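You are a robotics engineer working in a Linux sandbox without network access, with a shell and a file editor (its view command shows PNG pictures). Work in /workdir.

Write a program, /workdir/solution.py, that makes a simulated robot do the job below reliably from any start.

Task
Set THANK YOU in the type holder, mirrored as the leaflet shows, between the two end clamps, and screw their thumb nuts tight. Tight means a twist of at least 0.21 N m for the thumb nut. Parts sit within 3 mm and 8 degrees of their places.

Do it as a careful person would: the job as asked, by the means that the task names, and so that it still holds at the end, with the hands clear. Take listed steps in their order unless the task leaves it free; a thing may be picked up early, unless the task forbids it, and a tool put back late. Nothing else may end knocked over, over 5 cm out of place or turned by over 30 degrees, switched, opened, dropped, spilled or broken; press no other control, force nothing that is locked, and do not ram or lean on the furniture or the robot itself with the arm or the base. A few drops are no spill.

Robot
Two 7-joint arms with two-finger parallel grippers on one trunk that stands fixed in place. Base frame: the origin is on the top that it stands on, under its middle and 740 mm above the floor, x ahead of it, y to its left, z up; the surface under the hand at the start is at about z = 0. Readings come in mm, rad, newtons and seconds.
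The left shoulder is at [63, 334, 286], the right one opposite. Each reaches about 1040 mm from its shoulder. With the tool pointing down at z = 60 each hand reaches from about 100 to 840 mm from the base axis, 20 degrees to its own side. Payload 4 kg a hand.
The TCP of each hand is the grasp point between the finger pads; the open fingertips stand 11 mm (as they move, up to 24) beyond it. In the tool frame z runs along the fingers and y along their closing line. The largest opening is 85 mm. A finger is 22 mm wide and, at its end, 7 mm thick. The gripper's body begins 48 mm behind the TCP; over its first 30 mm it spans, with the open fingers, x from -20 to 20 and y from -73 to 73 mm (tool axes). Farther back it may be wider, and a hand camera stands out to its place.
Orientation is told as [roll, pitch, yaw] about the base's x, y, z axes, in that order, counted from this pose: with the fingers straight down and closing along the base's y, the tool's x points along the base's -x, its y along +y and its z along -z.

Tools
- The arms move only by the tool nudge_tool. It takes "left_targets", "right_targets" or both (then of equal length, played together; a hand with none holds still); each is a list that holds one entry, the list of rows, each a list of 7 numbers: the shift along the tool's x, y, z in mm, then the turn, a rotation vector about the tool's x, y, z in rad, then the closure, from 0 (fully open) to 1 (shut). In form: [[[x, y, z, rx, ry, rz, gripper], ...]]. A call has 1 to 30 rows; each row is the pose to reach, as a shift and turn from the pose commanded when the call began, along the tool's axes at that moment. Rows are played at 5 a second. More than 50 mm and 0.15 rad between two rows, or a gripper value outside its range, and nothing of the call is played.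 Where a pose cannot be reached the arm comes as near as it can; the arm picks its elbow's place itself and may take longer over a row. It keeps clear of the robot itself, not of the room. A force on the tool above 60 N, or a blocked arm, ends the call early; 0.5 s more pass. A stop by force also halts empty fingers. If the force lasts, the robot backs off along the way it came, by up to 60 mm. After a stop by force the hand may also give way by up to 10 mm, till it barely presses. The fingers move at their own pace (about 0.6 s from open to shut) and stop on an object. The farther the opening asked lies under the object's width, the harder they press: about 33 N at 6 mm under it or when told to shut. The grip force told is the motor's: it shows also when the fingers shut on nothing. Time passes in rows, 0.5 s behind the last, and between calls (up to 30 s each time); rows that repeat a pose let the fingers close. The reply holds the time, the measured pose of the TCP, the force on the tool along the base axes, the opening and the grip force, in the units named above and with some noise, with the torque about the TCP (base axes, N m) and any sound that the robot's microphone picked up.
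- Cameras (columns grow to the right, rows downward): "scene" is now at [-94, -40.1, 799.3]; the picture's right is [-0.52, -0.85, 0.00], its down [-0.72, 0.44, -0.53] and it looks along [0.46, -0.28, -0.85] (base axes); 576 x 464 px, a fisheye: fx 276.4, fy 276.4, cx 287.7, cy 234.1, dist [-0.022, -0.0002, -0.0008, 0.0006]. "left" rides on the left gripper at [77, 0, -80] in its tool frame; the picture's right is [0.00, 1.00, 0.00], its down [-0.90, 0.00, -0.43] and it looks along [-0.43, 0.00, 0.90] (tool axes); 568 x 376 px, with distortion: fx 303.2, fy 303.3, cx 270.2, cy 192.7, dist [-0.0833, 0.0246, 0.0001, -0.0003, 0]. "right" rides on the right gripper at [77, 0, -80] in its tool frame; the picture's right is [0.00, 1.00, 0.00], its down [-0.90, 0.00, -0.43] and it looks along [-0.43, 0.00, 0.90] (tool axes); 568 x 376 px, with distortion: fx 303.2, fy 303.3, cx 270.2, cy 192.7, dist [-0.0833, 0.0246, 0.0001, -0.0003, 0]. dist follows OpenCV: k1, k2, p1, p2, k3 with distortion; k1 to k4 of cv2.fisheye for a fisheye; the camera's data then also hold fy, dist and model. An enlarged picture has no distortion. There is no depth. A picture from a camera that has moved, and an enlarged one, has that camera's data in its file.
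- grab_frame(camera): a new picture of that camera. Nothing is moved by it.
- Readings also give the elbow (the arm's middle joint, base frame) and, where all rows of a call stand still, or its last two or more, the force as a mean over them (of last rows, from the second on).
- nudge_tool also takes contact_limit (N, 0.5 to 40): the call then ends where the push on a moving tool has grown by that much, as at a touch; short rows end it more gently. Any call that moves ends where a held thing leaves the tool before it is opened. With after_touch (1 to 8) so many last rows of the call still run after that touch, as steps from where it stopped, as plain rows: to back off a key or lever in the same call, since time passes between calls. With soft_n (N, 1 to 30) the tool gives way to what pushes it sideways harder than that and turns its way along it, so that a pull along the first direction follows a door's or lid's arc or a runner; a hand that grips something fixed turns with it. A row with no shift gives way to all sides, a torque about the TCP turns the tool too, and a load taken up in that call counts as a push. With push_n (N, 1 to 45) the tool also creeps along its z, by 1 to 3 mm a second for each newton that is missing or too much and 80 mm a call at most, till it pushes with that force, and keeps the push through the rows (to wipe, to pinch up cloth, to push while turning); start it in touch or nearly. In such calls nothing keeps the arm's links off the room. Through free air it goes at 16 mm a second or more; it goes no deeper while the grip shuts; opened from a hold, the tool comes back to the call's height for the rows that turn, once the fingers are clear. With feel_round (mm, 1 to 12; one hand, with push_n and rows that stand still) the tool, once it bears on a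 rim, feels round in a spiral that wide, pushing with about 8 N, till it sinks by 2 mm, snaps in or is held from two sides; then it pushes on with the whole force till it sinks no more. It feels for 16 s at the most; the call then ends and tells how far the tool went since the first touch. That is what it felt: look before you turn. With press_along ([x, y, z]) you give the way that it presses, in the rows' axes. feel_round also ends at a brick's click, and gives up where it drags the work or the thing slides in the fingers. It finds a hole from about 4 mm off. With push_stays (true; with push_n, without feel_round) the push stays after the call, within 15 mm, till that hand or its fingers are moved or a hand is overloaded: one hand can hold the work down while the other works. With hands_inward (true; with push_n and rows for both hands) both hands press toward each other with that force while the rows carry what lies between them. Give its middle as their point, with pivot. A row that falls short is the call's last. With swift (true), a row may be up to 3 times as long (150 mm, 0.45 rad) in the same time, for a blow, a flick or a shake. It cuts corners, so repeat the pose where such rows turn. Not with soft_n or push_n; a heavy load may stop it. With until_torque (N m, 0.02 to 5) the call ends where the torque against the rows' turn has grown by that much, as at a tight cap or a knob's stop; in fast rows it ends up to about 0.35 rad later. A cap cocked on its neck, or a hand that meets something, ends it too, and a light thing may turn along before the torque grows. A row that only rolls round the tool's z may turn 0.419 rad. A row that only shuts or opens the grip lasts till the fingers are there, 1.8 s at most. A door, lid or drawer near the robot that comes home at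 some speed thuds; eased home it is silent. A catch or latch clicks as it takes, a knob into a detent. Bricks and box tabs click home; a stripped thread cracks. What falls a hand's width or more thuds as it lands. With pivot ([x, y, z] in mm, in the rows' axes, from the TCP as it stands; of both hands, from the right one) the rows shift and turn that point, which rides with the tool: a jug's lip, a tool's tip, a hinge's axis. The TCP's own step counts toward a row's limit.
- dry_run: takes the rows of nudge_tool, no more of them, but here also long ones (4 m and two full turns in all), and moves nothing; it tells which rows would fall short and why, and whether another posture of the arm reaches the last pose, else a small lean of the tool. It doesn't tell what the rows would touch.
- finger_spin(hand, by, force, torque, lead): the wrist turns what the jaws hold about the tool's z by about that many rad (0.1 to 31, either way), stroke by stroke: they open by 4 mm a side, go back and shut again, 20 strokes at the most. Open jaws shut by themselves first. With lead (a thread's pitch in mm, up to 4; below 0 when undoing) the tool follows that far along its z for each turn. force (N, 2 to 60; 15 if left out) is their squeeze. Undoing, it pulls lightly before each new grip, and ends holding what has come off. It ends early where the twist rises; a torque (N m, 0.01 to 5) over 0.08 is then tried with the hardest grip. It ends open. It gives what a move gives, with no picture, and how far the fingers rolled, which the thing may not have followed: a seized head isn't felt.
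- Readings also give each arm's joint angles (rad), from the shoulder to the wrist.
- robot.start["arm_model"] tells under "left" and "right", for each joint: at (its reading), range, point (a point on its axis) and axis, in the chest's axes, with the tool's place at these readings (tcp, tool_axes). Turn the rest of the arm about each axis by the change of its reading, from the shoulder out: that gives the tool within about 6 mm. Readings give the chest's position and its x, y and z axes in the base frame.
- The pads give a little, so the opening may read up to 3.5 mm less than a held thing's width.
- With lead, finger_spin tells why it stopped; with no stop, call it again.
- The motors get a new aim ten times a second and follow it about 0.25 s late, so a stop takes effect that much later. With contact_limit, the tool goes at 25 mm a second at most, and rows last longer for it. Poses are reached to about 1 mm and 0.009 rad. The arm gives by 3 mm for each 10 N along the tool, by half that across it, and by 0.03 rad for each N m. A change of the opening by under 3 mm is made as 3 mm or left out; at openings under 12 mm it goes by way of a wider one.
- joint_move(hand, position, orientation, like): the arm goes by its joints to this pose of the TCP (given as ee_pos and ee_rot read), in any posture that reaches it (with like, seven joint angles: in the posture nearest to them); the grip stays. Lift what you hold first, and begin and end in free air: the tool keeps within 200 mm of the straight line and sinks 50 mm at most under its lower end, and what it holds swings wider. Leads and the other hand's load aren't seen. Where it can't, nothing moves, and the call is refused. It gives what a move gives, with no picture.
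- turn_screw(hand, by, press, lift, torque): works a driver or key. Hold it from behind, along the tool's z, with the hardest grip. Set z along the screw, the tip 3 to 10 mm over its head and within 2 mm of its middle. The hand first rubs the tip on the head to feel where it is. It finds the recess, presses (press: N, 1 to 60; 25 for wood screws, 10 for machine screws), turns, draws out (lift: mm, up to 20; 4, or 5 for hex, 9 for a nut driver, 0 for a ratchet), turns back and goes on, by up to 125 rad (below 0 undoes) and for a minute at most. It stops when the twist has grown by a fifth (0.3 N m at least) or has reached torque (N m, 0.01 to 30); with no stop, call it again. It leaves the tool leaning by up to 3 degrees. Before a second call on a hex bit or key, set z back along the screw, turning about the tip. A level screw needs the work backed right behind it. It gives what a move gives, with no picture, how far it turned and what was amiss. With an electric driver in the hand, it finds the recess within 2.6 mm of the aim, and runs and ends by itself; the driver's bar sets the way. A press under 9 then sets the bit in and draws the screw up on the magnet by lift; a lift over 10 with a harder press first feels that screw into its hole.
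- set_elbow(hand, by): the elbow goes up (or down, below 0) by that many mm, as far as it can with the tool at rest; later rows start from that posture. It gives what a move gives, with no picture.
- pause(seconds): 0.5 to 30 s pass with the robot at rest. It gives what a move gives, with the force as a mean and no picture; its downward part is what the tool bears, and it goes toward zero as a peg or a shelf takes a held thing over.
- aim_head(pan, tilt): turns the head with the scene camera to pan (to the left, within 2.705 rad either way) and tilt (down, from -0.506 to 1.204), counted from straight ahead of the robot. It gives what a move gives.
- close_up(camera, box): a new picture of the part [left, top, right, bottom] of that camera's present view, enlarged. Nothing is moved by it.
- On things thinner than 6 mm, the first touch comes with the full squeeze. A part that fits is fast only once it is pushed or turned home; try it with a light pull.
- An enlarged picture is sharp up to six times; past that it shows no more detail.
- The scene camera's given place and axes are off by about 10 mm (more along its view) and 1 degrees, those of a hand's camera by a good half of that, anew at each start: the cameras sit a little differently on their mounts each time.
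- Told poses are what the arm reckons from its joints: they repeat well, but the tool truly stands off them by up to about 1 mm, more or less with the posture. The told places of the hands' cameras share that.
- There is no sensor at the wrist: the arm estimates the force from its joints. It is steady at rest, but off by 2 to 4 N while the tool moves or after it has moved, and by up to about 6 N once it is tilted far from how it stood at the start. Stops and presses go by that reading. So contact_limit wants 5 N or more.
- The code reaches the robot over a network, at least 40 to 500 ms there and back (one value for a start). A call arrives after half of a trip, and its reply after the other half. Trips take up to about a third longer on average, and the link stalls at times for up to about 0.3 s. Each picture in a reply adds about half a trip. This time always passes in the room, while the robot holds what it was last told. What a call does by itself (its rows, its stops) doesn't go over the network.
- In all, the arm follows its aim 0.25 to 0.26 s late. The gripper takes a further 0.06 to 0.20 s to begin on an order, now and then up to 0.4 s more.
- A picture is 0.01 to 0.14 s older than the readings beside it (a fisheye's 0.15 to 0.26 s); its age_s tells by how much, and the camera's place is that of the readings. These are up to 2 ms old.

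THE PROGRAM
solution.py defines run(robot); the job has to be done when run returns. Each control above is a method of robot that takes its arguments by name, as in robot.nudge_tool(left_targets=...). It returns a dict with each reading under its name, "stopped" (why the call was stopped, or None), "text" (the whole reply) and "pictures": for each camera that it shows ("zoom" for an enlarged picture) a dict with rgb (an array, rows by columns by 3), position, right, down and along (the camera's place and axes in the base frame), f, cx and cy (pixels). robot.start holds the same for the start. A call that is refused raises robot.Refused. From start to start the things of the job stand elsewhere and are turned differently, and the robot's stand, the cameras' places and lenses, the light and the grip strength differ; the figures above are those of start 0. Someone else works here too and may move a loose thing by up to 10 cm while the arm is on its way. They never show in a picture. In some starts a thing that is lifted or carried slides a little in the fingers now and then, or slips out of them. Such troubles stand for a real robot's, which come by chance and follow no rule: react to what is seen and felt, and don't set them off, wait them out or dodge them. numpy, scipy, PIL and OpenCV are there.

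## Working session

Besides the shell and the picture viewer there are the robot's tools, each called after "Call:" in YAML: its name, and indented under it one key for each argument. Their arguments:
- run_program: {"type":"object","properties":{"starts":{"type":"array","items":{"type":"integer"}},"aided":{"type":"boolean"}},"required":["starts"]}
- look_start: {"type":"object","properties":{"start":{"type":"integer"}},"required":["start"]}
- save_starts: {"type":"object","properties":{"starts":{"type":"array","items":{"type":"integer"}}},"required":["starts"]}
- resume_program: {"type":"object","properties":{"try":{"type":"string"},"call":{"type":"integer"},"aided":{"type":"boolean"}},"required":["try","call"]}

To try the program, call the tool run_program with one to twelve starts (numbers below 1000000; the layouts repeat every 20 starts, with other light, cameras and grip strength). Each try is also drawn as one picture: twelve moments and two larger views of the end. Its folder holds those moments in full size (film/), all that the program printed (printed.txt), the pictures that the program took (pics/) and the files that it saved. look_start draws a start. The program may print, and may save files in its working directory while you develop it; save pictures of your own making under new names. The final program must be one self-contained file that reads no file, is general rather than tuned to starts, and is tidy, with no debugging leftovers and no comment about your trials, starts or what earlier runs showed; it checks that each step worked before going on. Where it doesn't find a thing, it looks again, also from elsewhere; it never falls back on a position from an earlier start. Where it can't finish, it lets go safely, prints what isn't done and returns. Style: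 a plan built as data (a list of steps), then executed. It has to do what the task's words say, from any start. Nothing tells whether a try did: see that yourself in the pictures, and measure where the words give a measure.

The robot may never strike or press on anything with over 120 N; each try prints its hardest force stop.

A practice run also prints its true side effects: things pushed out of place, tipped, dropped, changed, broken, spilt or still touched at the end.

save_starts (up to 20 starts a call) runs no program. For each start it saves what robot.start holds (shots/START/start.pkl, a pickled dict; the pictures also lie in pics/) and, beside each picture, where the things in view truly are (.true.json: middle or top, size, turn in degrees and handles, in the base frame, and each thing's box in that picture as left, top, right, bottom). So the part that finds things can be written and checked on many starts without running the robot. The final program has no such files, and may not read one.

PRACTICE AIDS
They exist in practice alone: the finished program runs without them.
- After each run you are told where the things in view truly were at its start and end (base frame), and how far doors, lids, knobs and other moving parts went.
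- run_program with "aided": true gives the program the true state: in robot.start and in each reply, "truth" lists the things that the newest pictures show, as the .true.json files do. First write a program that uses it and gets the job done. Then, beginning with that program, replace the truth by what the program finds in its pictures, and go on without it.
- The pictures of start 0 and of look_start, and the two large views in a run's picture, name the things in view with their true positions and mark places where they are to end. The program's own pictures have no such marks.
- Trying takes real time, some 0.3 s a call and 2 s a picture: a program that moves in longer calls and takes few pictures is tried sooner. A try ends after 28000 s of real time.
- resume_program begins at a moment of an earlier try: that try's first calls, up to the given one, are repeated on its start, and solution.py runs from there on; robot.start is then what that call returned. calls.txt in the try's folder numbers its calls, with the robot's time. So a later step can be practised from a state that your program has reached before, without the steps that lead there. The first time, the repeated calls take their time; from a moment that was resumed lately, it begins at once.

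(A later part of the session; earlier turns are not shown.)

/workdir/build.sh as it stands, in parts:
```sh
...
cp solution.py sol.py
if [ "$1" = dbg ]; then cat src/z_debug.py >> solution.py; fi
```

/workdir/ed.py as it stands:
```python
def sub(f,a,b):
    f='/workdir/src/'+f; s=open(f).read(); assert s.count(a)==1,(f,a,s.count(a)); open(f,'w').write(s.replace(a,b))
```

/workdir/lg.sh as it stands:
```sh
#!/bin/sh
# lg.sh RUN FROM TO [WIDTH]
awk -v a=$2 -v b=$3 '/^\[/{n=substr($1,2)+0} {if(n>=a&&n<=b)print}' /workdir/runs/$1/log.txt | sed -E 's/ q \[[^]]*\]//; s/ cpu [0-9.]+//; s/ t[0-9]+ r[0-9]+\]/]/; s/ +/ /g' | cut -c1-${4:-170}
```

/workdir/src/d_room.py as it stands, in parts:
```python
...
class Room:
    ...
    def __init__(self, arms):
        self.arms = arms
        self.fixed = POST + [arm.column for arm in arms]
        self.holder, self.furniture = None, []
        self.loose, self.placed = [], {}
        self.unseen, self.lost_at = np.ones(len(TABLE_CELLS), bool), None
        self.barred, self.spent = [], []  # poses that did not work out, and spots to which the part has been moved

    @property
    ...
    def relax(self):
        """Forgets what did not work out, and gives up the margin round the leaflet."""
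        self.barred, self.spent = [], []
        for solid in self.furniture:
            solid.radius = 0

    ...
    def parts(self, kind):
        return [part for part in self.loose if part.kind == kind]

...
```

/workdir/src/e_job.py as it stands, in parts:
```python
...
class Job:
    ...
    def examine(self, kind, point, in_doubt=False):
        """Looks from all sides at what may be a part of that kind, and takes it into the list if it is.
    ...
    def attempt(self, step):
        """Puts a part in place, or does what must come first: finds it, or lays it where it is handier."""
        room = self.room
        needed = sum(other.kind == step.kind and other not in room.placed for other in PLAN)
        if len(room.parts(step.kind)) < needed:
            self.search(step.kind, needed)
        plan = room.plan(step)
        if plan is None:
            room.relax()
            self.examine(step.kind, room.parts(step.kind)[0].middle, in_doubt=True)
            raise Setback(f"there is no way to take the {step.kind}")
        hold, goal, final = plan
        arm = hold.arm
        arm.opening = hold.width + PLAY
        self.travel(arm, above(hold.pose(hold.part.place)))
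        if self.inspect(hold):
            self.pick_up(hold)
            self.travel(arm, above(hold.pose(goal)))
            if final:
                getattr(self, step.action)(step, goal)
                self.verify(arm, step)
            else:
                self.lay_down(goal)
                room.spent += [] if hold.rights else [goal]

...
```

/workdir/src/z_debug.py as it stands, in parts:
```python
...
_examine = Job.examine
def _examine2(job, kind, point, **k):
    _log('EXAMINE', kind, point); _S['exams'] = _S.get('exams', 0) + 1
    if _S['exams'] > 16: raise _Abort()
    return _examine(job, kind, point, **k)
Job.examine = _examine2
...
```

Call:
run_program:
  starts: [179,167,180,181,182,183,184,185,186,187,188,189]

```text
start 179: the program ran to its end; ended at 1061 s after 442 calls; force stops 0; side effects: none; picture: runs/030_start179/film.png
truly, at the start (base frame, mm): letter t block middle [231.0, -499.0, 14.0], turned -19.0 degrees; letter h block middle [387.0, -308.0, 14.0], turned 114.0 degrees; letter a block middle [189.0, -277.0, 14.0], turned 112.0 degrees; letter n block middle [166.0, -206.0, 14.0], turned 95.0 degrees; letter k block middle [337.0, -453.0, 14.0], turned -51.0 degrees; heart block middle [476.0, 71.0, 14.0], turned -130.0 degrees; letter y block middle [278.0, -391.0, 14.0], turned 70.0 degrees; letter o block middle [390.0, -95.0, 14.0], turned -144.0 degrees; letter u block middle [470.0, -541.0, 14.0], turned -109.0 degrees; heart block middle [270.0, -22.0, 14.0], turned 75.0 degrees; end clamp middle [139.0, 174.0, 5.0], turned 110.0 degrees; end clamp middle [299.0, -615.0, 5.0], turned -157.0 degrees; thumb nut middle [245.0, 51.0, 7.0], turned 127.0 degrees; thumb nut middle [428.0, -608.0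, 7.0], turned -29.0 degrees; leaflet middle [543.0, -200.0, 133.0], turned -90.0 degrees
truly, at the end (base frame, mm): letter t block middle [302.0, -248.0, 26.0], turned -90.0 degrees; letter h block middle [302.0, -224.0, 26.0], turned 90.0 degrees; letter a block middle [302.0, -200.0, 26.0], turned -90.0 degrees; letter n block middle [302.0, -175.0, 26.0], turned 91.0 degrees; letter k block middle [303.0, -151.0, 26.0], turned -89.0 degrees; heart block middle [246.0, -247.0, 26.0], turned -90.0 degrees; letter y block middle [246.0, -222.0, 26.0], turned -90.0 degrees; letter o block middle [245.0, -198.0, 26.0], turned -90.0 degrees; letter u block middle [246.0, -174.0, 26.0], turned -90.0 degrees; heart block middle [246.0, -150.0, 26.0], turned -90.0 degrees; end clamp middle [274.0, -110.0, 17.0], turned 90.0 degrees; end clamp middle [275.0, -290.0, 17.0], turned -90.0 degrees; thumb nut middle [274.0, -100.0, 29.0], turned 126.0 degrees; thumb nut middle [274.0, -300.0, 29.0], turned 103.0 degrees
end 442 1060.5

start 167: the program ran to its end; ended at 835 s after 343 calls; force stops 0; side effects: none; picture: runs/030_start167/film.png
truly, at the start (base frame, mm): letter t block middle [299.0, 378.0, 14.0], turned 25.0 degrees; letter h block middle [366.0, 353.0, 14.0], turned -88.0 degrees; letter a block middle [236.0, 62.0, 14.0], turned 113.0 degrees; letter n block middle [374.0, 505.0, 14.0], turned -43.0 degrees; letter k block middle [499.0, 191.0, 14.0], turned -154.0 degrees; heart block middle [610.0, 423.0, 14.0], turned 124.0 degrees; letter y block middle [109.0, -102.0, 14.0], turned 18.0 degrees; letter o block middle [542.0, 367.0, 14.0], turned 29.0 degrees; letter u block middle [97.0, 194.0, 14.0], turned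 124.0 degrees; heart block middle [801.0, 275.0, 14.0], turned 85.0 degrees; end clamp middle [581.0, 620.0, 5.0], turned 49.0 degrees; end clamp middle [164.0, 10.0, 5.0], turned 57.0 degrees; thumb nut middle [663.0, 376.0, 7.0], turned 3.0 degrees; thumb nut middle [311.0, -111.0, 7.0], turned -159.0 degrees; leaflet middle [556.0, 27.0, 133.0], turned -140.0 degrees
truly, at the end (base frame, mm): letter t block middle [392.0, 177.0, 26.0], turned -135.0 degrees; letter h block middle [410.0, 195.0, 26.0], turned -134.0 degrees; letter a block middle [427.0, 212.0, 26.0], turned -134.0 degrees; letter n block middle [444.0, 229.0, 26.0], turned -134.0 degrees; letter k block middle [461.0, 246.0, 26.0], turned -134.0 degrees; heart block middle [421.0, 285.0, 26.0], turned -134.0 degrees; letter y block middle [370.0, 234.0, 26.0], turned -135.0 degrees; letter o block middle [387.0, 251.0, 26.0], turned 46.0 degrees; letter u block middle [404.0, 269.0, 26.0], turned -134.0 degrees; heart block middle [352.0, 217.0, 26.0], turned -136.0 degrees; end clamp middle [343.0, 166.0, 17.0], turned -135.0 degrees; end clamp middle [470.0, 294.0, 17.0], turned 46.0 degrees; thumb nut middle [477.0, 301.0, 29.0], turned -15.0 degrees; thumb nut middle [335.0, 160.0, 29.0], turned -178.0 degrees; leaflet middle [556.0, 27.0, 133.0], turned -140.0 degrees
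end 343 835.1

start 180: the program ran to its end; ended at 818 s after 346 calls; force stops 0; side effects: none; picture: runs/030_start180/film.png
truly, at the start (base frame, mm): letter t block middle [427.0, -95.0, 14.0], turned -58.0 degrees; letter h block middle [298.0, -328.0, 14.0], turned -151.0 degrees; letter a block middle [525.0, -255.0, 14.0], turned -43.0 degrees; letter n block middle [388.0, -63.0, 14.0], turned -153.0 degrees; letter k block middle [476.0, -165.0, 14.0], turned 167.0 degrees; heart block middle [133.0, -184.0, 14.0], turned -84.0 degrees; letter y block middle [378.0, -347.0, 14.0], turned 139.0 degrees; letter o block middle [253.0, 26.0, 14.0], turned 22.0 degrees; letter u block middle [634.0, -362.0, 14.0], turned 137.0 degrees; heart block middle [92.0, -43.0, 14.0], turned -113.0 degrees; end clamp middle [59.0, 102.0, 5.0], turned 118.0 degrees; end clamp middle [582.0, -515.0, 5.0], turned 55.0 degrees; thumb nut middle [164.0, 72.0, 7.0], turned 103.0 degrees; thumb nut middle [774.0, -341.0, 7.0], turned 119.0 degrees; leaflet middle [496.0, 35.0, 133.0], turned -45.0 degrees
truly, at the end (base frame, mm): letter t block middle [424.0, -208.0, 26.0], turned -45.0 degrees; letter h block middle [406.0, -190.0, 26.0], turned 135.0 degrees; letter a block middle [389.0, -174.0, 26.0], turned -45.0 degrees; letter n block middle [372.0, -157.0, 26.0], turned 135.0 degrees; letter k block middle [355.0, -140.0, 26.0], turned -45.0 degrees; heart block middle [315.0, -180.0, 26.0], turned -45.0 degrees; letter y block middle [366.0, -231.0, 26.0], turned -45.0 degrees; letter o block middle [349.0, -214.0, 26.0], turned -45.0 degrees; letter u block middle [332.0, -197.0, 26.0], turned -45.0 degrees; heart block middle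 [384.0, -249.0, 26.0], turned -45.0 degrees; end clamp middle [307.0, -131.0, 17.0], turned 135.0 degrees; end clamp middle [434.0, -257.0, 17.0], turned -45.0 degrees; thumb nut middle [300.0, -124.0, 29.0], turned 105.0 degrees; thumb nut middle [441.0, -266.0, 29.0], turned -124.0 degrees; leaflet middle [496.0, 35.0, 133.0], turned -45.0 degrees
end 346 818.2

start 181: the program ran to its end; ended at 887 s after 343 calls; force stops 0; side effects: none; picture: runs/030_start181/film.png
truly, at the start (base frame, mm): letter t block middle [558.0, -511.0, 14.0], turned -43.0 degrees; letter h block middle [414.0, 126.0, 14.0], turned 176.0 degrees; letter a block middle [231.0, -298.0, 14.0], turned 164.0 degrees; letter n block middle [403.0, 22.0, 14.0], turned 49.0 degrees; letter k block middle [170.0, -256.0, 14.0], turned 129.0 degrees; heart block middle [511.0, 297.0, 14.0], turned 58.0 degrees; letter y block middle [371.0, -354.0, 14.0], turned 92.0 degrees; letter o block middle [146.0, -52.0, 14.0], turned -169.0 degrees; letter u block middle [222.0, -238.0, 14.0], turned 91.0 degrees; heart block middle [238.0, 42.0, 14.0], turned 96.0 degrees; end clamp middle [296.0, 266.0, 5.0], turned 114.0 degrees; end clamp middle [286.0, -493.0, 5.0], turned -74.0 degrees; thumb nut middle [441.0, 216.0, 7.0], turned -88.0 degrees; thumb nut middle [400.0, -523.0, 7.0], turned -26.0 degrees; leaflet middle [560.0, -77.0, 133.0], turned -88.0 degrees
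truly, at the end (base frame, mm): letter t block middle [353.0, -198.0, 26.0], turned -90.0 degrees; letter h block middle [353.0, -174.0, 26.0], turned -91.0 degrees; letter a block middle [352.0, -150.0, 26.0], turned -91.0 degrees; letter n block middle [352.0, -126.0, 26.0], turned 89.0 degrees; letter k block middle [352.0, -102.0, 26.0], turned -91.0 degrees; heart block middle [296.0, -198.0, 26.0], turned -90.0 degrees; letter y block middle [295.0, -172.0, 26.0], turned -90.0 degrees; letter o block middle [295.0, -148.0, 26.0], turned -90.0 degrees; letter u block middle [295.0, -124.0, 26.0], turned -90.0 degrees; heart block middle [295.0, -100.0, 26.0], turned -90.0 degrees; end clamp middle [324.0, -60.0, 17.0], turned 88.0 degrees; end clamp middle [324.0, -240.0, 17.0], turned -90.0 degrees; thumb nut middle [324.0, -50.0, 29.0], turned -37.0 degrees; thumb nut middle [324.0, -250.0, 29.0], turned 20.0 degrees
end 343 887.1

start 182: the program ran to its end; ended at 955 s after 356 calls; force stops 0; side effects: none; picture: runs/030_start182/film.png
truly, at the start (base frame, mm): letter t block middle [178.0, -289.0, 14.0], turned -98.0 degrees; letter h block middle [423.0, -158.0, 14.0], turned -21.0 degrees; letter a block middle [195.0, -233.0, 14.0], turned -44.0 degrees; letter n block middle [172.0, -52.0, 14.0], turned -134.0 degrees; letter k block middle [114.0, -251.0, 14.0], turned -172.0 degrees; heart block middle [87.0, -24.0, 14.0], turned -57.0 degrees; letter y block middle [417.0, -296.0, 14.0], turned 150.0 degrees; letter o block middle [497.0, 82.0, 14.0], turned -78.0 degrees; letter u block middle [330.0, -494.0, 14.0], turned 137.0 degrees; heart block middle [427.0, 108.0, 14.0], turned 33.0 degrees; end clamp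 middle [239.0, 266.0, 5.0], turned 54.0 degrees; end clamp middle [237.0, -493.0, 5.0], turned -53.0 degrees; thumb nut middle [363.0, 99.0, 7.0], turned 157.0 degrees; thumb nut middle [518.0, -484.0, 7.0], turned -109.0 degrees; leaflet middle [566.0, -181.0, 133.0], turned -90.0 degrees
truly, at the end (base frame, mm): letter t block middle [353.0, -197.0, 26.0], turned -90.0 degrees; letter h block middle [352.0, -173.0, 26.0], turned 90.0 degrees; letter a block middle [352.0, -149.0, 26.0], turned -90.0 degrees; letter n block middle [352.0, -125.0, 26.0], turned -90.0 degrees; letter k block middle [353.0, -101.0, 26.0], turned -90.0 degrees; heart block middle [295.0, -198.0, 26.0], turned -90.0 degrees; letter y block middle [296.0, -173.0, 26.0], turned -91.0 degrees; letter o block middle [296.0, -149.0, 26.0], turned -91.0 degrees; letter u block middle [296.0, -125.0, 26.0], turned -91.0 degrees; heart block middle [295.0, -101.0, 26.0], turned -90.0 degrees; end clamp middle [325.0, -60.0, 17.0], turned 90.0 degrees; end clamp middle [325.0, -240.0, 17.0], turned -90.0 degrees; thumb nut middle [324.0, -50.0, 29.0], turned 165.0 degrees; thumb nut middle [324.0, -250.0, 29.0], turned -73.0 degrees
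end 356 955.4

start 183: the program ran to its end; ended at 1094 s after 392 calls; force stops 0; side effects: none; picture: runs/030_start183/film.png
truly, at the start (base frame, mm): letter t block middle [347.0, -140.0, 14.0], turned 12.0 degrees; letter h block middle [272.0, 457.0, 14.0], turned -172.0 degrees; letter a block middle [236.0, -167.0, 14.0], turned -31.0 degrees; letter n block middle [169.0, 346.0, 14.0], turned -40.0 degrees; letter k block middle [216.0, 153.0, 14.0], turned -61.0 degrees; heart block middle [402.0, 698.0, 14.0], turned 5.0 degrees; letter y block middle [445.0, 267.0, 14.0], turned -23.0 degrees; letter u block middle [442.0, 6.0, 14.0], turned 130.0 degrees; heart block middle [337.0, 463.0, 14.0], turned 160.0 degrees; end clamp middle [301.0, -6.0, 5.0], turned -66.0 degrees; thumb nut middle [446.0, 540.0, 7.0], turned 73.0 degrees; thumb nut middle [423.0, -119.0, 7.0], turned 56.0 degrees; leaflet middle [592.0, 268.0, 133.0], turned -88.0 degrees
truly, at the end (base frame, mm): letter t block middle [352.0, 203.0, 26.0], turned -90.0 degrees; letter h block middle [352.0, 228.0, 26.0], turned -90.0 degrees; letter a block middle [353.0, 252.0, 26.0], turned -90.0 degrees; letter n block middle [353.0, 276.0, 26.0], turned -90.0 degrees; letter k block middle [352.0, 300.0, 26.0], turned -90.0 degrees; heart block middle [295.0, 203.0, 26.0], turned -90.0 degrees; letter y block middle [296.0, 228.0, 26.0], turned -90.0 degrees; letter o block middle [295.0, 252.0, 26.0], turned -90.0 degrees; letter u block middle [295.0, 276.0, 26.0], turned -90.0 degrees; heart block middle [296.0, 300.0, 26.0], turned -90.0 degrees; end clamp middle [324.0, 340.0, 17.0], turned 90.0 degrees; end clamp middle [324.0, 160.0,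 17.0], turned -90.0 degrees; thumb nut middle [324.0, 350.0, 29.0], turned 97.0 degrees; thumb nut middle [324.0, 150.0, 29.0], turned 86.0 degrees
110 Setback: the fingers did not get hold of the K.
end 392 1093.5

start 184: the program ran to its end; ended at 830 s after 348 calls; force stops 0; side effects: none; picture: runs/030_start184/film.png
truly, at the start (base frame, mm): letter t block middle [514.0, -547.0, 14.0], turned -102.0 degrees; letter h block middle [512.0, -189.0, 14.0], turned -141.0 degrees; letter a block middle [601.0, -404.0, 14.0], turned -21.0 degrees; letter n block middle [483.0, -396.0, 14.0], turned -82.0 degrees; letter k block middle [304.0, -385.0, 14.0], turned -59.0 degrees; heart block middle [224.0, -123.0, 14.0], turned 58.0 degrees; letter y block middle [402.0, -500.0, 14.0], turned -91.0 degrees; letter o block middle [345.0, -71.0, 14.0], turned -13.0 degrees; letter u block middle [569.0, -318.0, 14.0], turned 134.0 degrees; heart block middle [152.0, -139.0, 14.0], turned 171.0 degrees; end clamp middle [210.0, 7.0, 5.0], turned 132.0 degrees; end clamp middle [641.0, -526.0, 5.0], turned -35.0 degrees; thumb nut middle [271.0, 144.0, 7.0], turned -156.0 degrees; thumb nut middle [801.0, -410.0, 7.0], turned -23.0 degrees; leaflet middle [596.0, -41.0, 133.0], turned -45.0 degrees
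truly, at the end (base frame, mm): letter t block middle [460.0, -245.0, 26.0], turned -45.0 degrees; letter h block middle [443.0, -227.0, 26.0], turned 135.0 degrees; letter a block middle [425.0, -210.0, 26.0], turned -45.0 degrees; letter n block middle [408.0, -193.0, 26.0], turned -45.0 degrees; letter k block middle [391.0, -176.0, 26.0], turned -45.0 degrees; heart block middle [351.0, -216.0, 26.0], turned -45.0 degrees; letter y block middle [402.0, -267.0, 26.0], turned -45.0 degrees; letter o block middle [386.0, -250.0, 26.0], turned -45.0 degrees; letter u block middle [369.0, -233.0, 26.0], turned -45.0 degrees; heart block middle [420.0, -285.0, 26.0], turned -44.0 degrees; end clamp middle [342.0, -168.0, 17.0], turned 135.0 degrees; end clamp middle [470.0, -295.0, 17.0], turned -45.0 degrees; thumb nut middle [335.0, -160.0, 29.0], turned -177.0 degrees; thumb nut middle [477.0, -301.0, 29.0], turned 1.0 degrees; leaflet middle [596.0, -41.0, 133.0], turned -45.0 degrees
end 348 829.5

start 185: the program ran to its end; ended at 792 s after 319 calls; force stops 0; side effects: none; picture: runs/030_start185/film.png
truly, at the start (base frame, mm): letter t block middle [308.0, -265.0, 14.0], turned -82.0 degrees; letter h block middle [703.0, 309.0, 14.0], turned 53.0 degrees; letter a block middle [289.0, -55.0, 14.0], turned -20.0 degrees; letter n block middle [540.0, 201.0, 14.0], turned 40.0 degrees; letter k block middle [170.0, 85.0, 14.0], turned 61.0 degrees; heart block middle [479.0, 145.0, 14.0], turned -74.0 degrees; letter y block middle [11.0, 171.0, 14.0], turned -144.0 degrees; letter o block middle [572.0, 248.0, 14.0], turned 54.0 degrees; letter u block middle [321.0, 1.0, 14.0], turned 28.0 degrees; heart block middle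 [393.0, 332.0, 14.0], turned -26.0 degrees; end clamp middle [502.0, 438.0, 5.0], turned 127.0 degrees; end clamp middle [92.0, -95.0, 5.0], turned -108.0 degrees; thumb nut middle [688.0, 398.0, 7.0], turned 155.0 degrees; thumb nut middle [184.0, -40.0, 7.0], turned 169.0 degrees; leaflet middle [525.0, -30.0, 133.0], turned -135.0 degrees
truly, at the end (base frame, mm): letter t block middle [321.0, 106.0, 26.0], turned -135.0 degrees; letter h block middle [338.0, 123.0, 26.0], turned 45.0 degrees; letter a block middle [356.0, 140.0, 26.0], turned -135.0 degrees; letter n block middle [374.0, 158.0, 26.0], turned 45.0 degrees; letter k block middle [390.0, 175.0, 26.0], turned -135.0 degrees; heart block middle [350.0, 215.0, 26.0], turned -135.0 degrees; letter y block middle [300.0, 164.0, 26.0], turned -135.0 degrees; letter o block middle [316.0, 181.0, 26.0], turned 45.0 degrees; letter u block middle [333.0, 198.0, 26.0], turned -135.0 degrees; heart block middle [281.0, 146.0, 26.0], turned -135.0 degrees; end clamp middle [399.0, 224.0, 17.0], turned 45.0 degrees; end clamp middle [272.0, 97.0, 17.0], turned -135.0 degrees; thumb nut middle [264.0, 89.0, 29.0], turned 134.0 degrees; thumb nut middle [406.0, 231.0, 29.0], turned 148.0 degrees; leaflet middle [525.0, -30.0, 133.0], turned -135.0 degrees
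end 319 791.5

start 186: the program ran to its end; ended at 956 s after 371 calls; force stops 0; side effects: none; picture: runs/030_start186/film.png
truly, at the start (base frame, mm): letter t block middle [394.0, -374.0, 14.0], turned 144.0 degrees; letter h block middle [25.0, -254.0, 14.0], turned -155.0 degrees; letter a block middle [387.0, -59.0, 14.0], turned 1.0 degrees; letter n block middle [485.0, -139.0, 14.0], turned 66.0 degrees; letter k block middle [245.0, -325.0, 14.0], turned -121.0 degrees; heart block middle [105.0, 151.0, 14.0], turned 161.0 degrees; letter y block middle [471.0, -345.0, 14.0], turned -24.0 degrees; letter o block middle [127.0, -100.0, 14.0], turned -144.0 degrees; letter u block middle [681.0, -344.0, 14.0], turned -133.0 degrees; heart block middle [253.0, 84.0, 14.0], turned 157.0 degrees; end clamp middle [144.0, 33.0, 5.0], turned 124.0 degrees; end clamp middle [558.0, -514.0, 5.0], turned -74.0 degrees; thumb nut middle [145.0, 241.0, 7.0], turned 153.0 degrees; thumb nut middle [559.0, -360.0, 7.0], turned 176.0 degrees; leaflet middle [543.0, 16.0, 133.0], turned -47.0 degrees
truly, at the end (base frame, mm): letter t block middle [390.0, -174.0, 26.0], turned -45.0 degrees; letter h block middle [372.0, -157.0, 26.0], turned 135.0 degrees; letter a block middle [354.0, -139.0, 26.0], turned -45.0 degrees; letter n block middle [337.0, -122.0, 26.0], turned 135.0 degrees; letter k block middle [320.0, -104.0, 26.0], turned -45.0 degrees; heart block middle [350.0, -215.0, 26.0], turned -45.0 degrees; letter y block middle [331.0, -196.0, 26.0], turned -45.0 degrees; letter o block middle [314.0, -179.0, 26.0], turned -45.0 degrees; letter u block middle [297.0, -162.0, 26.0], turned -45.0 degrees; heart block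 middle [280.0, -145.0, 26.0], turned -45.0 degrees; end clamp middle [399.0, -224.0, 17.0], turned -45.0 degrees; end clamp middle [272.0, -96.0, 17.0], turned 136.0 degrees; thumb nut middle [406.0, -230.0, 29.0], turned -172.0 degrees; thumb nut middle [264.0, -89.0, 29.0], turned 156.0 degrees; leaflet middle [543.0, 16.0, 133.0], turned -47.0 degrees
end 371 955.9

start 187: the program ran to its end; ended at 942 s after 339 calls; force stops 0; side effects: none; picture: runs/030_start187/film.png
truly, at the start (base frame, mm): letter t block middle [299.0, 378.0, 14.0], turned 25.0 degrees; letter h block middle [366.0, 353.0, 14.0], turned -88.0 degrees; letter a block middle [236.0, 62.0, 14.0], turned 113.0 degrees; letter n block middle [374.0, 505.0, 14.0], turned -43.0 degrees; letter k block middle [499.0, 191.0, 14.0], turned -154.0 degrees; heart block middle [610.0, 423.0, 14.0], turned 124.0 degrees; letter y block middle [109.0, -102.0, 14.0], turned 18.0 degrees; letter o block middle [542.0, 367.0, 14.0], turned 29.0 degrees; letter u block middle [97.0, 194.0, 14.0], turned 124.0 degrees; heart block middle [801.0, 275.0, 14.0], turned 85.0 degrees; end clamp middle [581.0, 620.0, 5.0], turned 49.0 degrees; end clamp middle [164.0, 10.0, 5.0], turned 57.0 degrees; thumb nut middle [663.0, 376.0, 7.0], turned 3.0 degrees; thumb nut middle [311.0, -111.0, 7.0], turned -159.0 degrees; leaflet middle [556.0, 27.0, 133.0], turned -140.0 degrees
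truly, at the end (base frame, mm): letter t block middle [393.0, 177.0, 26.0], turned -135.0 degrees; letter h block middle [411.0, 195.0, 26.0], turned -135.0 degrees; letter a block middle [427.0, 212.0, 26.0], turned -135.0 degrees; letter n block middle [444.0, 229.0, 26.0], turned 45.0 degrees; letter k block middle [461.0, 246.0, 26.0], turned -135.0 degrees; heart block middle [420.0, 285.0, 26.0], turned -135.0 degrees; letter y block middle [369.0, 234.0, 26.0], turned -135.0 degrees; letter o block middle [386.0, 251.0, 26.0], turned 45.0 degrees; letter u block middle [403.0, 268.0, 26.0], turned -135.0 degrees; heart block middle [351.0, 216.0, 26.0], turned -134.0 degrees; end clamp middle [343.0, 167.0, 17.0], turned -134.0 degrees; end clamp middle [470.0, 294.0, 17.0], turned 45.0 degrees; thumb nut middle [477.0, 301.0, 29.0], turned -15.0 degrees; thumb nut middle [335.0, 160.0, 29.0], turned -36.0 degrees
106 Setback: the fingers did not get hold of the N.
end 339 941.8

start 188: the program ran to its end; ended at 927 s after 383 calls; force stops 0; side effects: none; picture: runs/030_start188/film.png
truly, at the start (base frame, mm): letter t block middle [539.0, -185.0, 14.0], turned 21.0 degrees; letter h block middle [111.0, 25.0, 14.0], turned -154.0 degrees; letter a block middle [184.0, -216.0, 14.0], turned 74.0 degrees; letter n block middle [111.0, -67.0, 14.0], turned 133.0 degrees; letter k block middle [269.0, -383.0, 14.0], turned -23.0 degrees; heart block middle [216.0, 153.0, 14.0], turned 8.0 degrees; letter y block middle [624.0, -385.0, 14.0], turned 123.0 degrees; letter o block middle [83.0, -156.0, 14.0], turned -11.0 degrees; letter u block middle [516.0, -240.0, 14.0], turned 15.0 degrees; heart block middle [271.0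, 62.0, 14.0], turned 117.0 degrees; end clamp middle [-40.0, 102.0, 5.0], turned 120.0 degrees; end clamp middle [490.0, -364.0, 5.0], turned -9.0 degrees; thumb nut middle [-1.0, 249.0, 7.0], turned -99.0 degrees; thumb nut middle [450.0, -227.0, 7.0], turned 41.0 degrees; leaflet middle [454.0, 101.0, 133.0], turned -45.0 degrees
truly, at the end (base frame, mm): letter t block middle [319.0, -103.0, 26.0], turned -45.0 degrees; letter h block middle [301.0, -85.0, 26.0], turned 135.0 degrees; letter a block middle [284.0, -68.0, 26.0], turned -45.0 degrees; letter n block middle [267.0, -51.0, 26.0], turned 135.0 degrees; letter k block middle [250.0, -34.0, 26.0], turned -45.0 degrees; heart block middle [278.0, -143.0, 26.0], turned -45.0 degrees; letter y block middle [260.0, -124.0, 26.0], turned -45.0 degrees; letter o block middle [243.0, -108.0, 26.0], turned -45.0 degrees; letter u block middle [226.0, -91.0, 26.0], turned -45.0 degrees; heart block middle [209.0, -74.0, 26.0], turned -45.0 degrees; end clamp middle [328.0, -152.0, 17.0], turned -45.0 degrees; end clamp middle [200.0, -25.0, 17.0], turned 135.0 degrees; thumb nut middle [335.0, -160.0, 29.0], turned -147.0 degrees; thumb nut middle [194.0, -18.0, 29.0], turned 129.0 degrees
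287 Setback: there is no way to take the heart.
end 383 926.8

start 189: the program ran to its end; ended at 923 s after 371 calls; force stops 0; side effects: none; picture: runs/030_start189/film.png
truly, at the start (base frame, mm): letter t block middle [254.0, -360.0, 14.0], turned 171.0 degrees; letter h block middle [120.0, -92.0, 14.0], turned -13.0 degrees; letter a block middle [496.0, -322.0, 14.0], turned 96.0 degrees; letter n block middle [271.0, 222.0, 14.0], turned -119.0 degrees; letter k block middle [296.0, -405.0, 14.0], turned 126.0 degrees; heart block middle [163.0, -288.0, 14.0], turned -49.0 degrees; letter y block middle [412.0, -170.0, 14.0], turned -69.0 degrees; letter o block middle [209.0, -79.0, 14.0], turned -140.0 degrees; letter u block middle [473.0, -616.0, 14.0], turned -141.0 degrees; heart block middle [262.0, -59.0, 14.0], turned 69.0 degrees; end clamp middle [68.0, 86.0, 5.0], turned 22.0 degrees; end clamp middle [434.0, -492.0, 5.0], turned -24.0 degrees; thumb nut middle [281.0, 96.0, 7.0], turned 156.0 degrees; thumb nut middle [734.0, -337.0, 7.0], turned 74.0 degrees; leaflet middle [526.0, -84.0, 133.0], turned -47.0 degrees
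truly, at the end (base frame, mm): letter t block middle [389.0, -244.0, 26.0], turned -45.0 degrees; letter h block middle [372.0, -227.0, 26.0], turned -45.0 degrees; letter a block middle [355.0, -211.0, 26.0], turned -45.0 degrees; letter n block middle [338.0, -193.0, 26.0], turned -45.0 degrees; letter k block middle [321.0, -176.0, 26.0], turned -45.0 degrees; heart block middle [348.0, -284.0, 26.0], turned -46.0 degrees; letter y block middle [331.0, -266.0, 26.0], turned -45.0 degrees; letter o block middle [313.0, -249.0, 26.0], turned -45.0 degrees; letter u block middle [297.0, -232.0, 26.0], turned -45.0 degrees; heart block middle [280.0, -215.0, 26.0], turned -45.0 degrees; end clamp middle [399.0, -293.0, 17.0], turned -45.0 degrees; end clamp middle [272.0, -166.0, 17.0], turned 133.0 degrees; thumb nut middle [264.0, -160.0, 29.0], turned 138.0 degrees; thumb nut middle [406.0, -301.0, 29.0], turned 100.0 degrees; leaflet middle [526.0, -84.0, 133.0], turned -47.0 degrees
294 SLIP left [164.8, -232.3, 92.0]
294 Setback: the left arm was stopped on its way: stopped in row 2 (left hand): the held thing left the 
end 371 922.4
```

```bash
cd /workdir; for r in runs/030_start*; do echo -n "$r: "; grep -c 'torque asked' $r/log.txt; done; ./lg.sh 030_start183 104 116 260; echo; ./lg.sh 030_start187 100 112 260; echo; ./lg.sh 030_start188 270 300 200
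```

```text
runs/030_start167: 2
runs/030_start179: 2
runs/030_start180: 2
runs/030_start181: 2
runs/030_start182: 2
runs/030_start183: 2
runs/030_start184: 2
runs/030_start185: 2
runs/030_start186: 2
runs/030_start187: 2
runs/030_start188: 2
runs/030_start189: 2
[104] nudge r 20 [314.6, 65.6, 97.0] [0.0, 0.007, 1.889] F [-1.2, -0.2, 2.6] w 42.6 4.5 
[106] nudge r 3 [213.7, 151.2, 91.8] [0.002, 0.004, 2.04] F [0.2, 0.8, 0.4] w 42.6 1.4 
[107] notice K[217, 153, -63] | A H K N O T T U Y heart heart nut nut unseen 100
[107] fit share 0.96 n 130 d [-0.78 0.3 0. 0.01 -0.06 2.07] at [216.63 153.66 -0.09 -1.06]
[108] nudge r 15 {'contact_limit': 14} [217.0, 153.0, 36.1] [0.003, 0.002, 2.074] F [-1.8, 0.4, 2.2] w 42.6 4.3 
[109] nudge r 1 [217.0, 153.1, 36.4] [0.003, 0.002, 2.074] F [-1.7, 0.4, 2.1] w 0.0 1.3 
[110] nudge r 1 [217.0, 153.1, 36.4] [0.003, 0.002, 2.074] F [-1.8, 0.4, 2.2] w 41.4 1.4 
Setback: the fingers did not get hold of the K.
[111] nudge r 2 [217.1, 152.8, 91.6] [0.003, 0.002, 2.074] F [0.2, 0.7, 1.3] w 41.4 1.1 
[111] SEARCH K 1
[113] nudge r 4 [250.4, 95.5, 219.0] [0.001, -0.002, 2.091] F [-0.1, 0.4, 1.1] w 41.4 2.3 
[114] fit share 0.69 n 50 d [ 0.94 0.37 0. 0.02 0.06 -0.08] at [440.19 523.32 0.32 -1.57]
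[114] notice K[173, 76, -63] Y[444, 268, -27] N[168, 344, -45] | A H K N O T T U Y heart heart nut nut unseen 103
[114] blobs 0 []
[114] plan set the K at x -49, y 28: right final pick [172.7 75.8 36.62 2.04 -0. ] put [352.67 299.43 48.86 1.57 -0. ]
[116] nudge r 4 [172.4, 76.4, 92.5] [0.004, -0.005, 2.04] F [-1.2, -0.6, 2.0] w 41.4 2.3 

[100] fit share 0.85 n 127 d [-0.47 0.12 -0.01 -0.01 -0. -0.14] at [460.6 246.84 12.13 -2.36]
Done: set the K at x -49, y 28.
[100] plan set the N at x -25, y 28: left final pick [371.41 503.88 37.09 2.36 0. ] put [443.02 229.39 48.89 3.93 0. ]
[102] nudge l 12 [370.9, 503.6, 92.3] [-0.003, -0.002, 2.358] F [-0.2, -2.8, 0.7] w 41.6 3.4 
[103] notice N[375, 504, -45] | A H N O T U Y heart heart nut nut unseen 292
[103] fit share 0.95 n 150 d [-1.11 0.32 -0.01 -0. -0.01 1.52] at [374.11 505.3 0.28 -0.76]
[104] nudge l 15 {'contact_limit': 14} [374.2, 505.5, 36.9] [0.002, 0.003, 2.386] F [-1.3, -2.0, 1.4] w 41.6 5.1 
[105] nudge l 1 [374.3, 505.6, 37.1] [0.0, 0.003, 2.386] F [-1.3, -2.0, 1.5] w 0.0 3.3 
[106] nudge l 1 [374.3, 505.6, 37.1] [0.0, 0.003, 2.386] F [-1.4, -2.0, 1.5] w 42.4 1.5 
Setback: the fingers did not get hold of the N.
[107] nudge l 2 [374.3, 505.6, 92.3] [0.0, 0.003, 2.386] F [-0.4, -2.3, -0.1] w 42.4 1.6 
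[107] SEARCH N 1
[109] nudge l 4 [431.6, 471.7, 220.0] [-0.004, -0.001, 2.618] F [-2.0, -0.4, 0.7] w 42.4 1.8 
[110] notice T[301, 380, 27] H[368, 355, -90] N[387, 560, -45] | A H N O T U Y heart heart nut nut unseen 266
[110] blobs 2 [[116.0, 415.0], [-0.0, 251.0]]
[110] plan set the N at x -25, y 28: left final pick [387.19 560.14 37.2 2.36 0. ] put [443.02 229.39 48.89 3.93 0. ]
[112] nudge l 4 [386.6, 559.3, 92.2] [0.002, -0.002, 2.358] F [-1.2, -2.9, 1.1] w 42.4 1.9 

[270] nudge r 2 {'contact_limit': 14} [261.6, -125.7, 49.3] [0.0, 0.003, -0.782] F [0.1, -3.1, -0.1] w 32.1 1.5 
[270] lower ((0, 0.5),) -> -0.0 part [ 0.31 0.13 -0.05 -0.08 0.01 0.17]
[271] nudge r 1 [261.7, -125.4, 49.2] [0.0, 0.003, -0.782] F [0.3, -1.4, -1.0] w 41.6 1.5 
[272] nudge r 1 [261.6, -125.1, 92.1] [0.004, 0.002, -0.782] F [0.0, 0.5, -2.0] w 42.1 0.9 
[273] fit share 0.92 n 93 d [ 0.55 0.32 0. -0. 0.01 0.12] at [ 261.57 -126. 12.04 -0.78]
Done: set the Y at x 24, y -28.
[273] plan set the heart at x 48, y -28: NONE
[273] EXAMINE heart [214.35 151.92 14.03]
[275] nudge r 8 [186.3, 169.0, 150.0] [-0.004, 0.0, -0.529] F [0.2, -1.0, -1.3] w 42.1 2.2 
[276] set_e r 0 {'by': 300} [186.4, 168.6, 150.1] [-0.002, 0.003, -0.529] F [-0.1, 0.0, -0.9] w 42.1 1.7 ['right hand out of reach, approached as far as the arm can: row 1']
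[277] notice heart[216, 153, 9] | heart nut nut unseen 174
[277] blobs 4 [[374.0, 246.0], [382.0, 250.0], [210.0, 163.0], [210.0, 146.0]]
[279] nudge r 8 [214.7, 185.0, 150.1] [0.0, 0.0, -1.572] F [0.5, -0.7, -0.8] w 42.1 3.1 
[280] notice heart[215, 154, 9] | heart nut nut unseen 174
[280] blobs 13 [[215.0, 167.0], [183.0, 55.0], [153.0, -73.0], [510.0, -26.0], [512.0, -24.0]]
[282] nudge r 9 [272.5, 184.5, 220.7] [0.0, -0.002, -2.618] F [-0.1, -0.1, -0.6] w 42.1 2.1 
[283] fit share 1.00 n 72 d [ 0.86 1.45 -0.01 -0.01 -0.01 0.01] at [ -1.42 248.9 -0.43 -0.79]
[283] notice heart[216, 154, 9] nut[-3, 248, -45] | heart nut nut unseen 171
[283] blobs 16 [[-2.0, 244.0], [223.0, 163.0], [15.0, -96.0], [-76.0, 63.0], [111.0, -242.0]]
[285] nudge r 8 [272.1, 118.7, 219.8] [-0.002, -0.005, 2.62] F [0.9, 1.4, -0.6] w 42.1 2.3 
[286] set_e r 0 {'by': 300} [272.6, 118.7, 219.8] [0.0, -0.003, 2.623] F [0.4, 0.4, -2.0] w 41.6 1.6 ['right hand out of reach, approached as far as the arm can: row 1']
[287] fit share 1.00 n 72 d [ 1.24 -0.03 -0.01 0.01 -0.01 -0. ] at [ -1.49 249. -0.43 -0.79]
[287] notice heart[216, 152, 9] | heart nut nut unseen 170
[287] blobs 6 [[-4.0, 250.0], [-2.0, 248.0], [-2.0, 252.0], [0.0, 250.0], [223.0, 146.0]]
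[287] locate heart 4 views seed [223.19 145.91 13.73] -> [216.1 153.08 14.3 ] z-axis [0. 0. 1.] x-axis [0.99 0.13 0. ] filled 0.90 truth None
Setback: there is no way to take the heart.
[287] plan set the heart at x 48, y -28: right RELOC pick [216.1 153.08 36.8 3.27 -0. ] put [129.84 116.26 36.56 3.6 -0. ]
[289] nudge r 5 [215.8, 153.3, 91.9] [-0.002, 0.002, -3.004] F [0.5, -1.6, -0.7] w 42.1 2.5 
[291] nudge r 15 {'contact_limit': 14} [216.4, 152.8, 36.5] [-0.003, 0.002, -3.007] F [0.6, 0.6, -0.1] w 41.6 3.3 
[292] nudge r 1 [216.5, 152.8, 36.4] [-0.003, 0.002, -3.007] F [0.7, 0.8, 0.0] w 32.1 1.9 
[293] nudge r 2 [216.2, 153.1, 91.8] [-0.002, 0.002, -3.007] F [0.3, 0.3, -1.3] w 32.1 1.6 
[295] nudge r 3 [129.7, 116.3, 92.3] [0.001, -0.004, -2.684] F [0.3, -0.3, -2.0] w 32.1 1.8 
[296] fit share 0.60 n 61 d [-0.98 -0.54 0. -0. 0.04 2.95] at [ 10.01 243.83 -0.41 -0.73]
[296] notice | nut nut unseen 170
[297] nudge r 15 {'contact_limit': 14} [130.1, 116.9, 36.6] [0.001, -0.002, -2.684] F [-0.7, -0.6, 2.8] w 32.1 6.4 
[297] lower ((0, 25), (0, -1)) -> 0.0 part [ 0.46 0.46 0.04 0. 0.1 -0.23]
[298] nudge r 1 [130.0, 116.8, 35.5] [0.003, -0.002, -2.684] F [0.1, 0.2, -1.1] w 41.6 1.0 
[299] nudge r 2 [129.6, 116.2, 92.2] [0.001, 0.0, -2.684] F [-0.5, 0.1, -2.9] w 41.6 1.0 
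[299] plan set the heart at x 48, y -28: right final pick [129.84 116.26 36.56 3.6 -0. ] put [ 278.05 -142.92 48.87 2.36 0. ]
```

```bash
cd /workdir; cat > /tmp/e2.py <<'E'
from ed import sub
sub('e_job.py', '''            room.relax()
            self.examine(step.kind, room.parts(step.kind)[0].middle, in_doubt=True)
''', '''            in_doubt = room.relaxed
            room.relax()
            self.examine(step.kind, room.parts(step.kind)[0].middle, in_doubt)
''')
sub('d_room.py', '''        self.holder, self.furniture = None, []
''', '''        self.holder, self.furniture, self.relaxed = None, [], False
''')
sub('d_room.py', '''        self.barred, self.spent = [], []
        for solid''', '''        self.barred, self.spent, self.relaxed = [], [], True
        for solid''')
sub('z_debug.py', '''def _examine2(job, kind, point, **k):''', '''def _examine2(job, kind, point, *k):''')
sub('z_debug.py', '''_examine(job, kind, point, **k)''', '''_examine(job, kind, point, *k)''')
E
PYTHONPATH=. python3 /tmp/e2.py; sed -i 's/^_LIMIT = .*/_LIMIT = 1800; _NOSPIN = True; _DROP = 0.6/' src/z_debug.py; sed -i "s/if _S\['exams'\] > 16/if _S['exams'] > 22/" src/z_debug.py; ./build.sh dbg
```

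```text
(no output)
```

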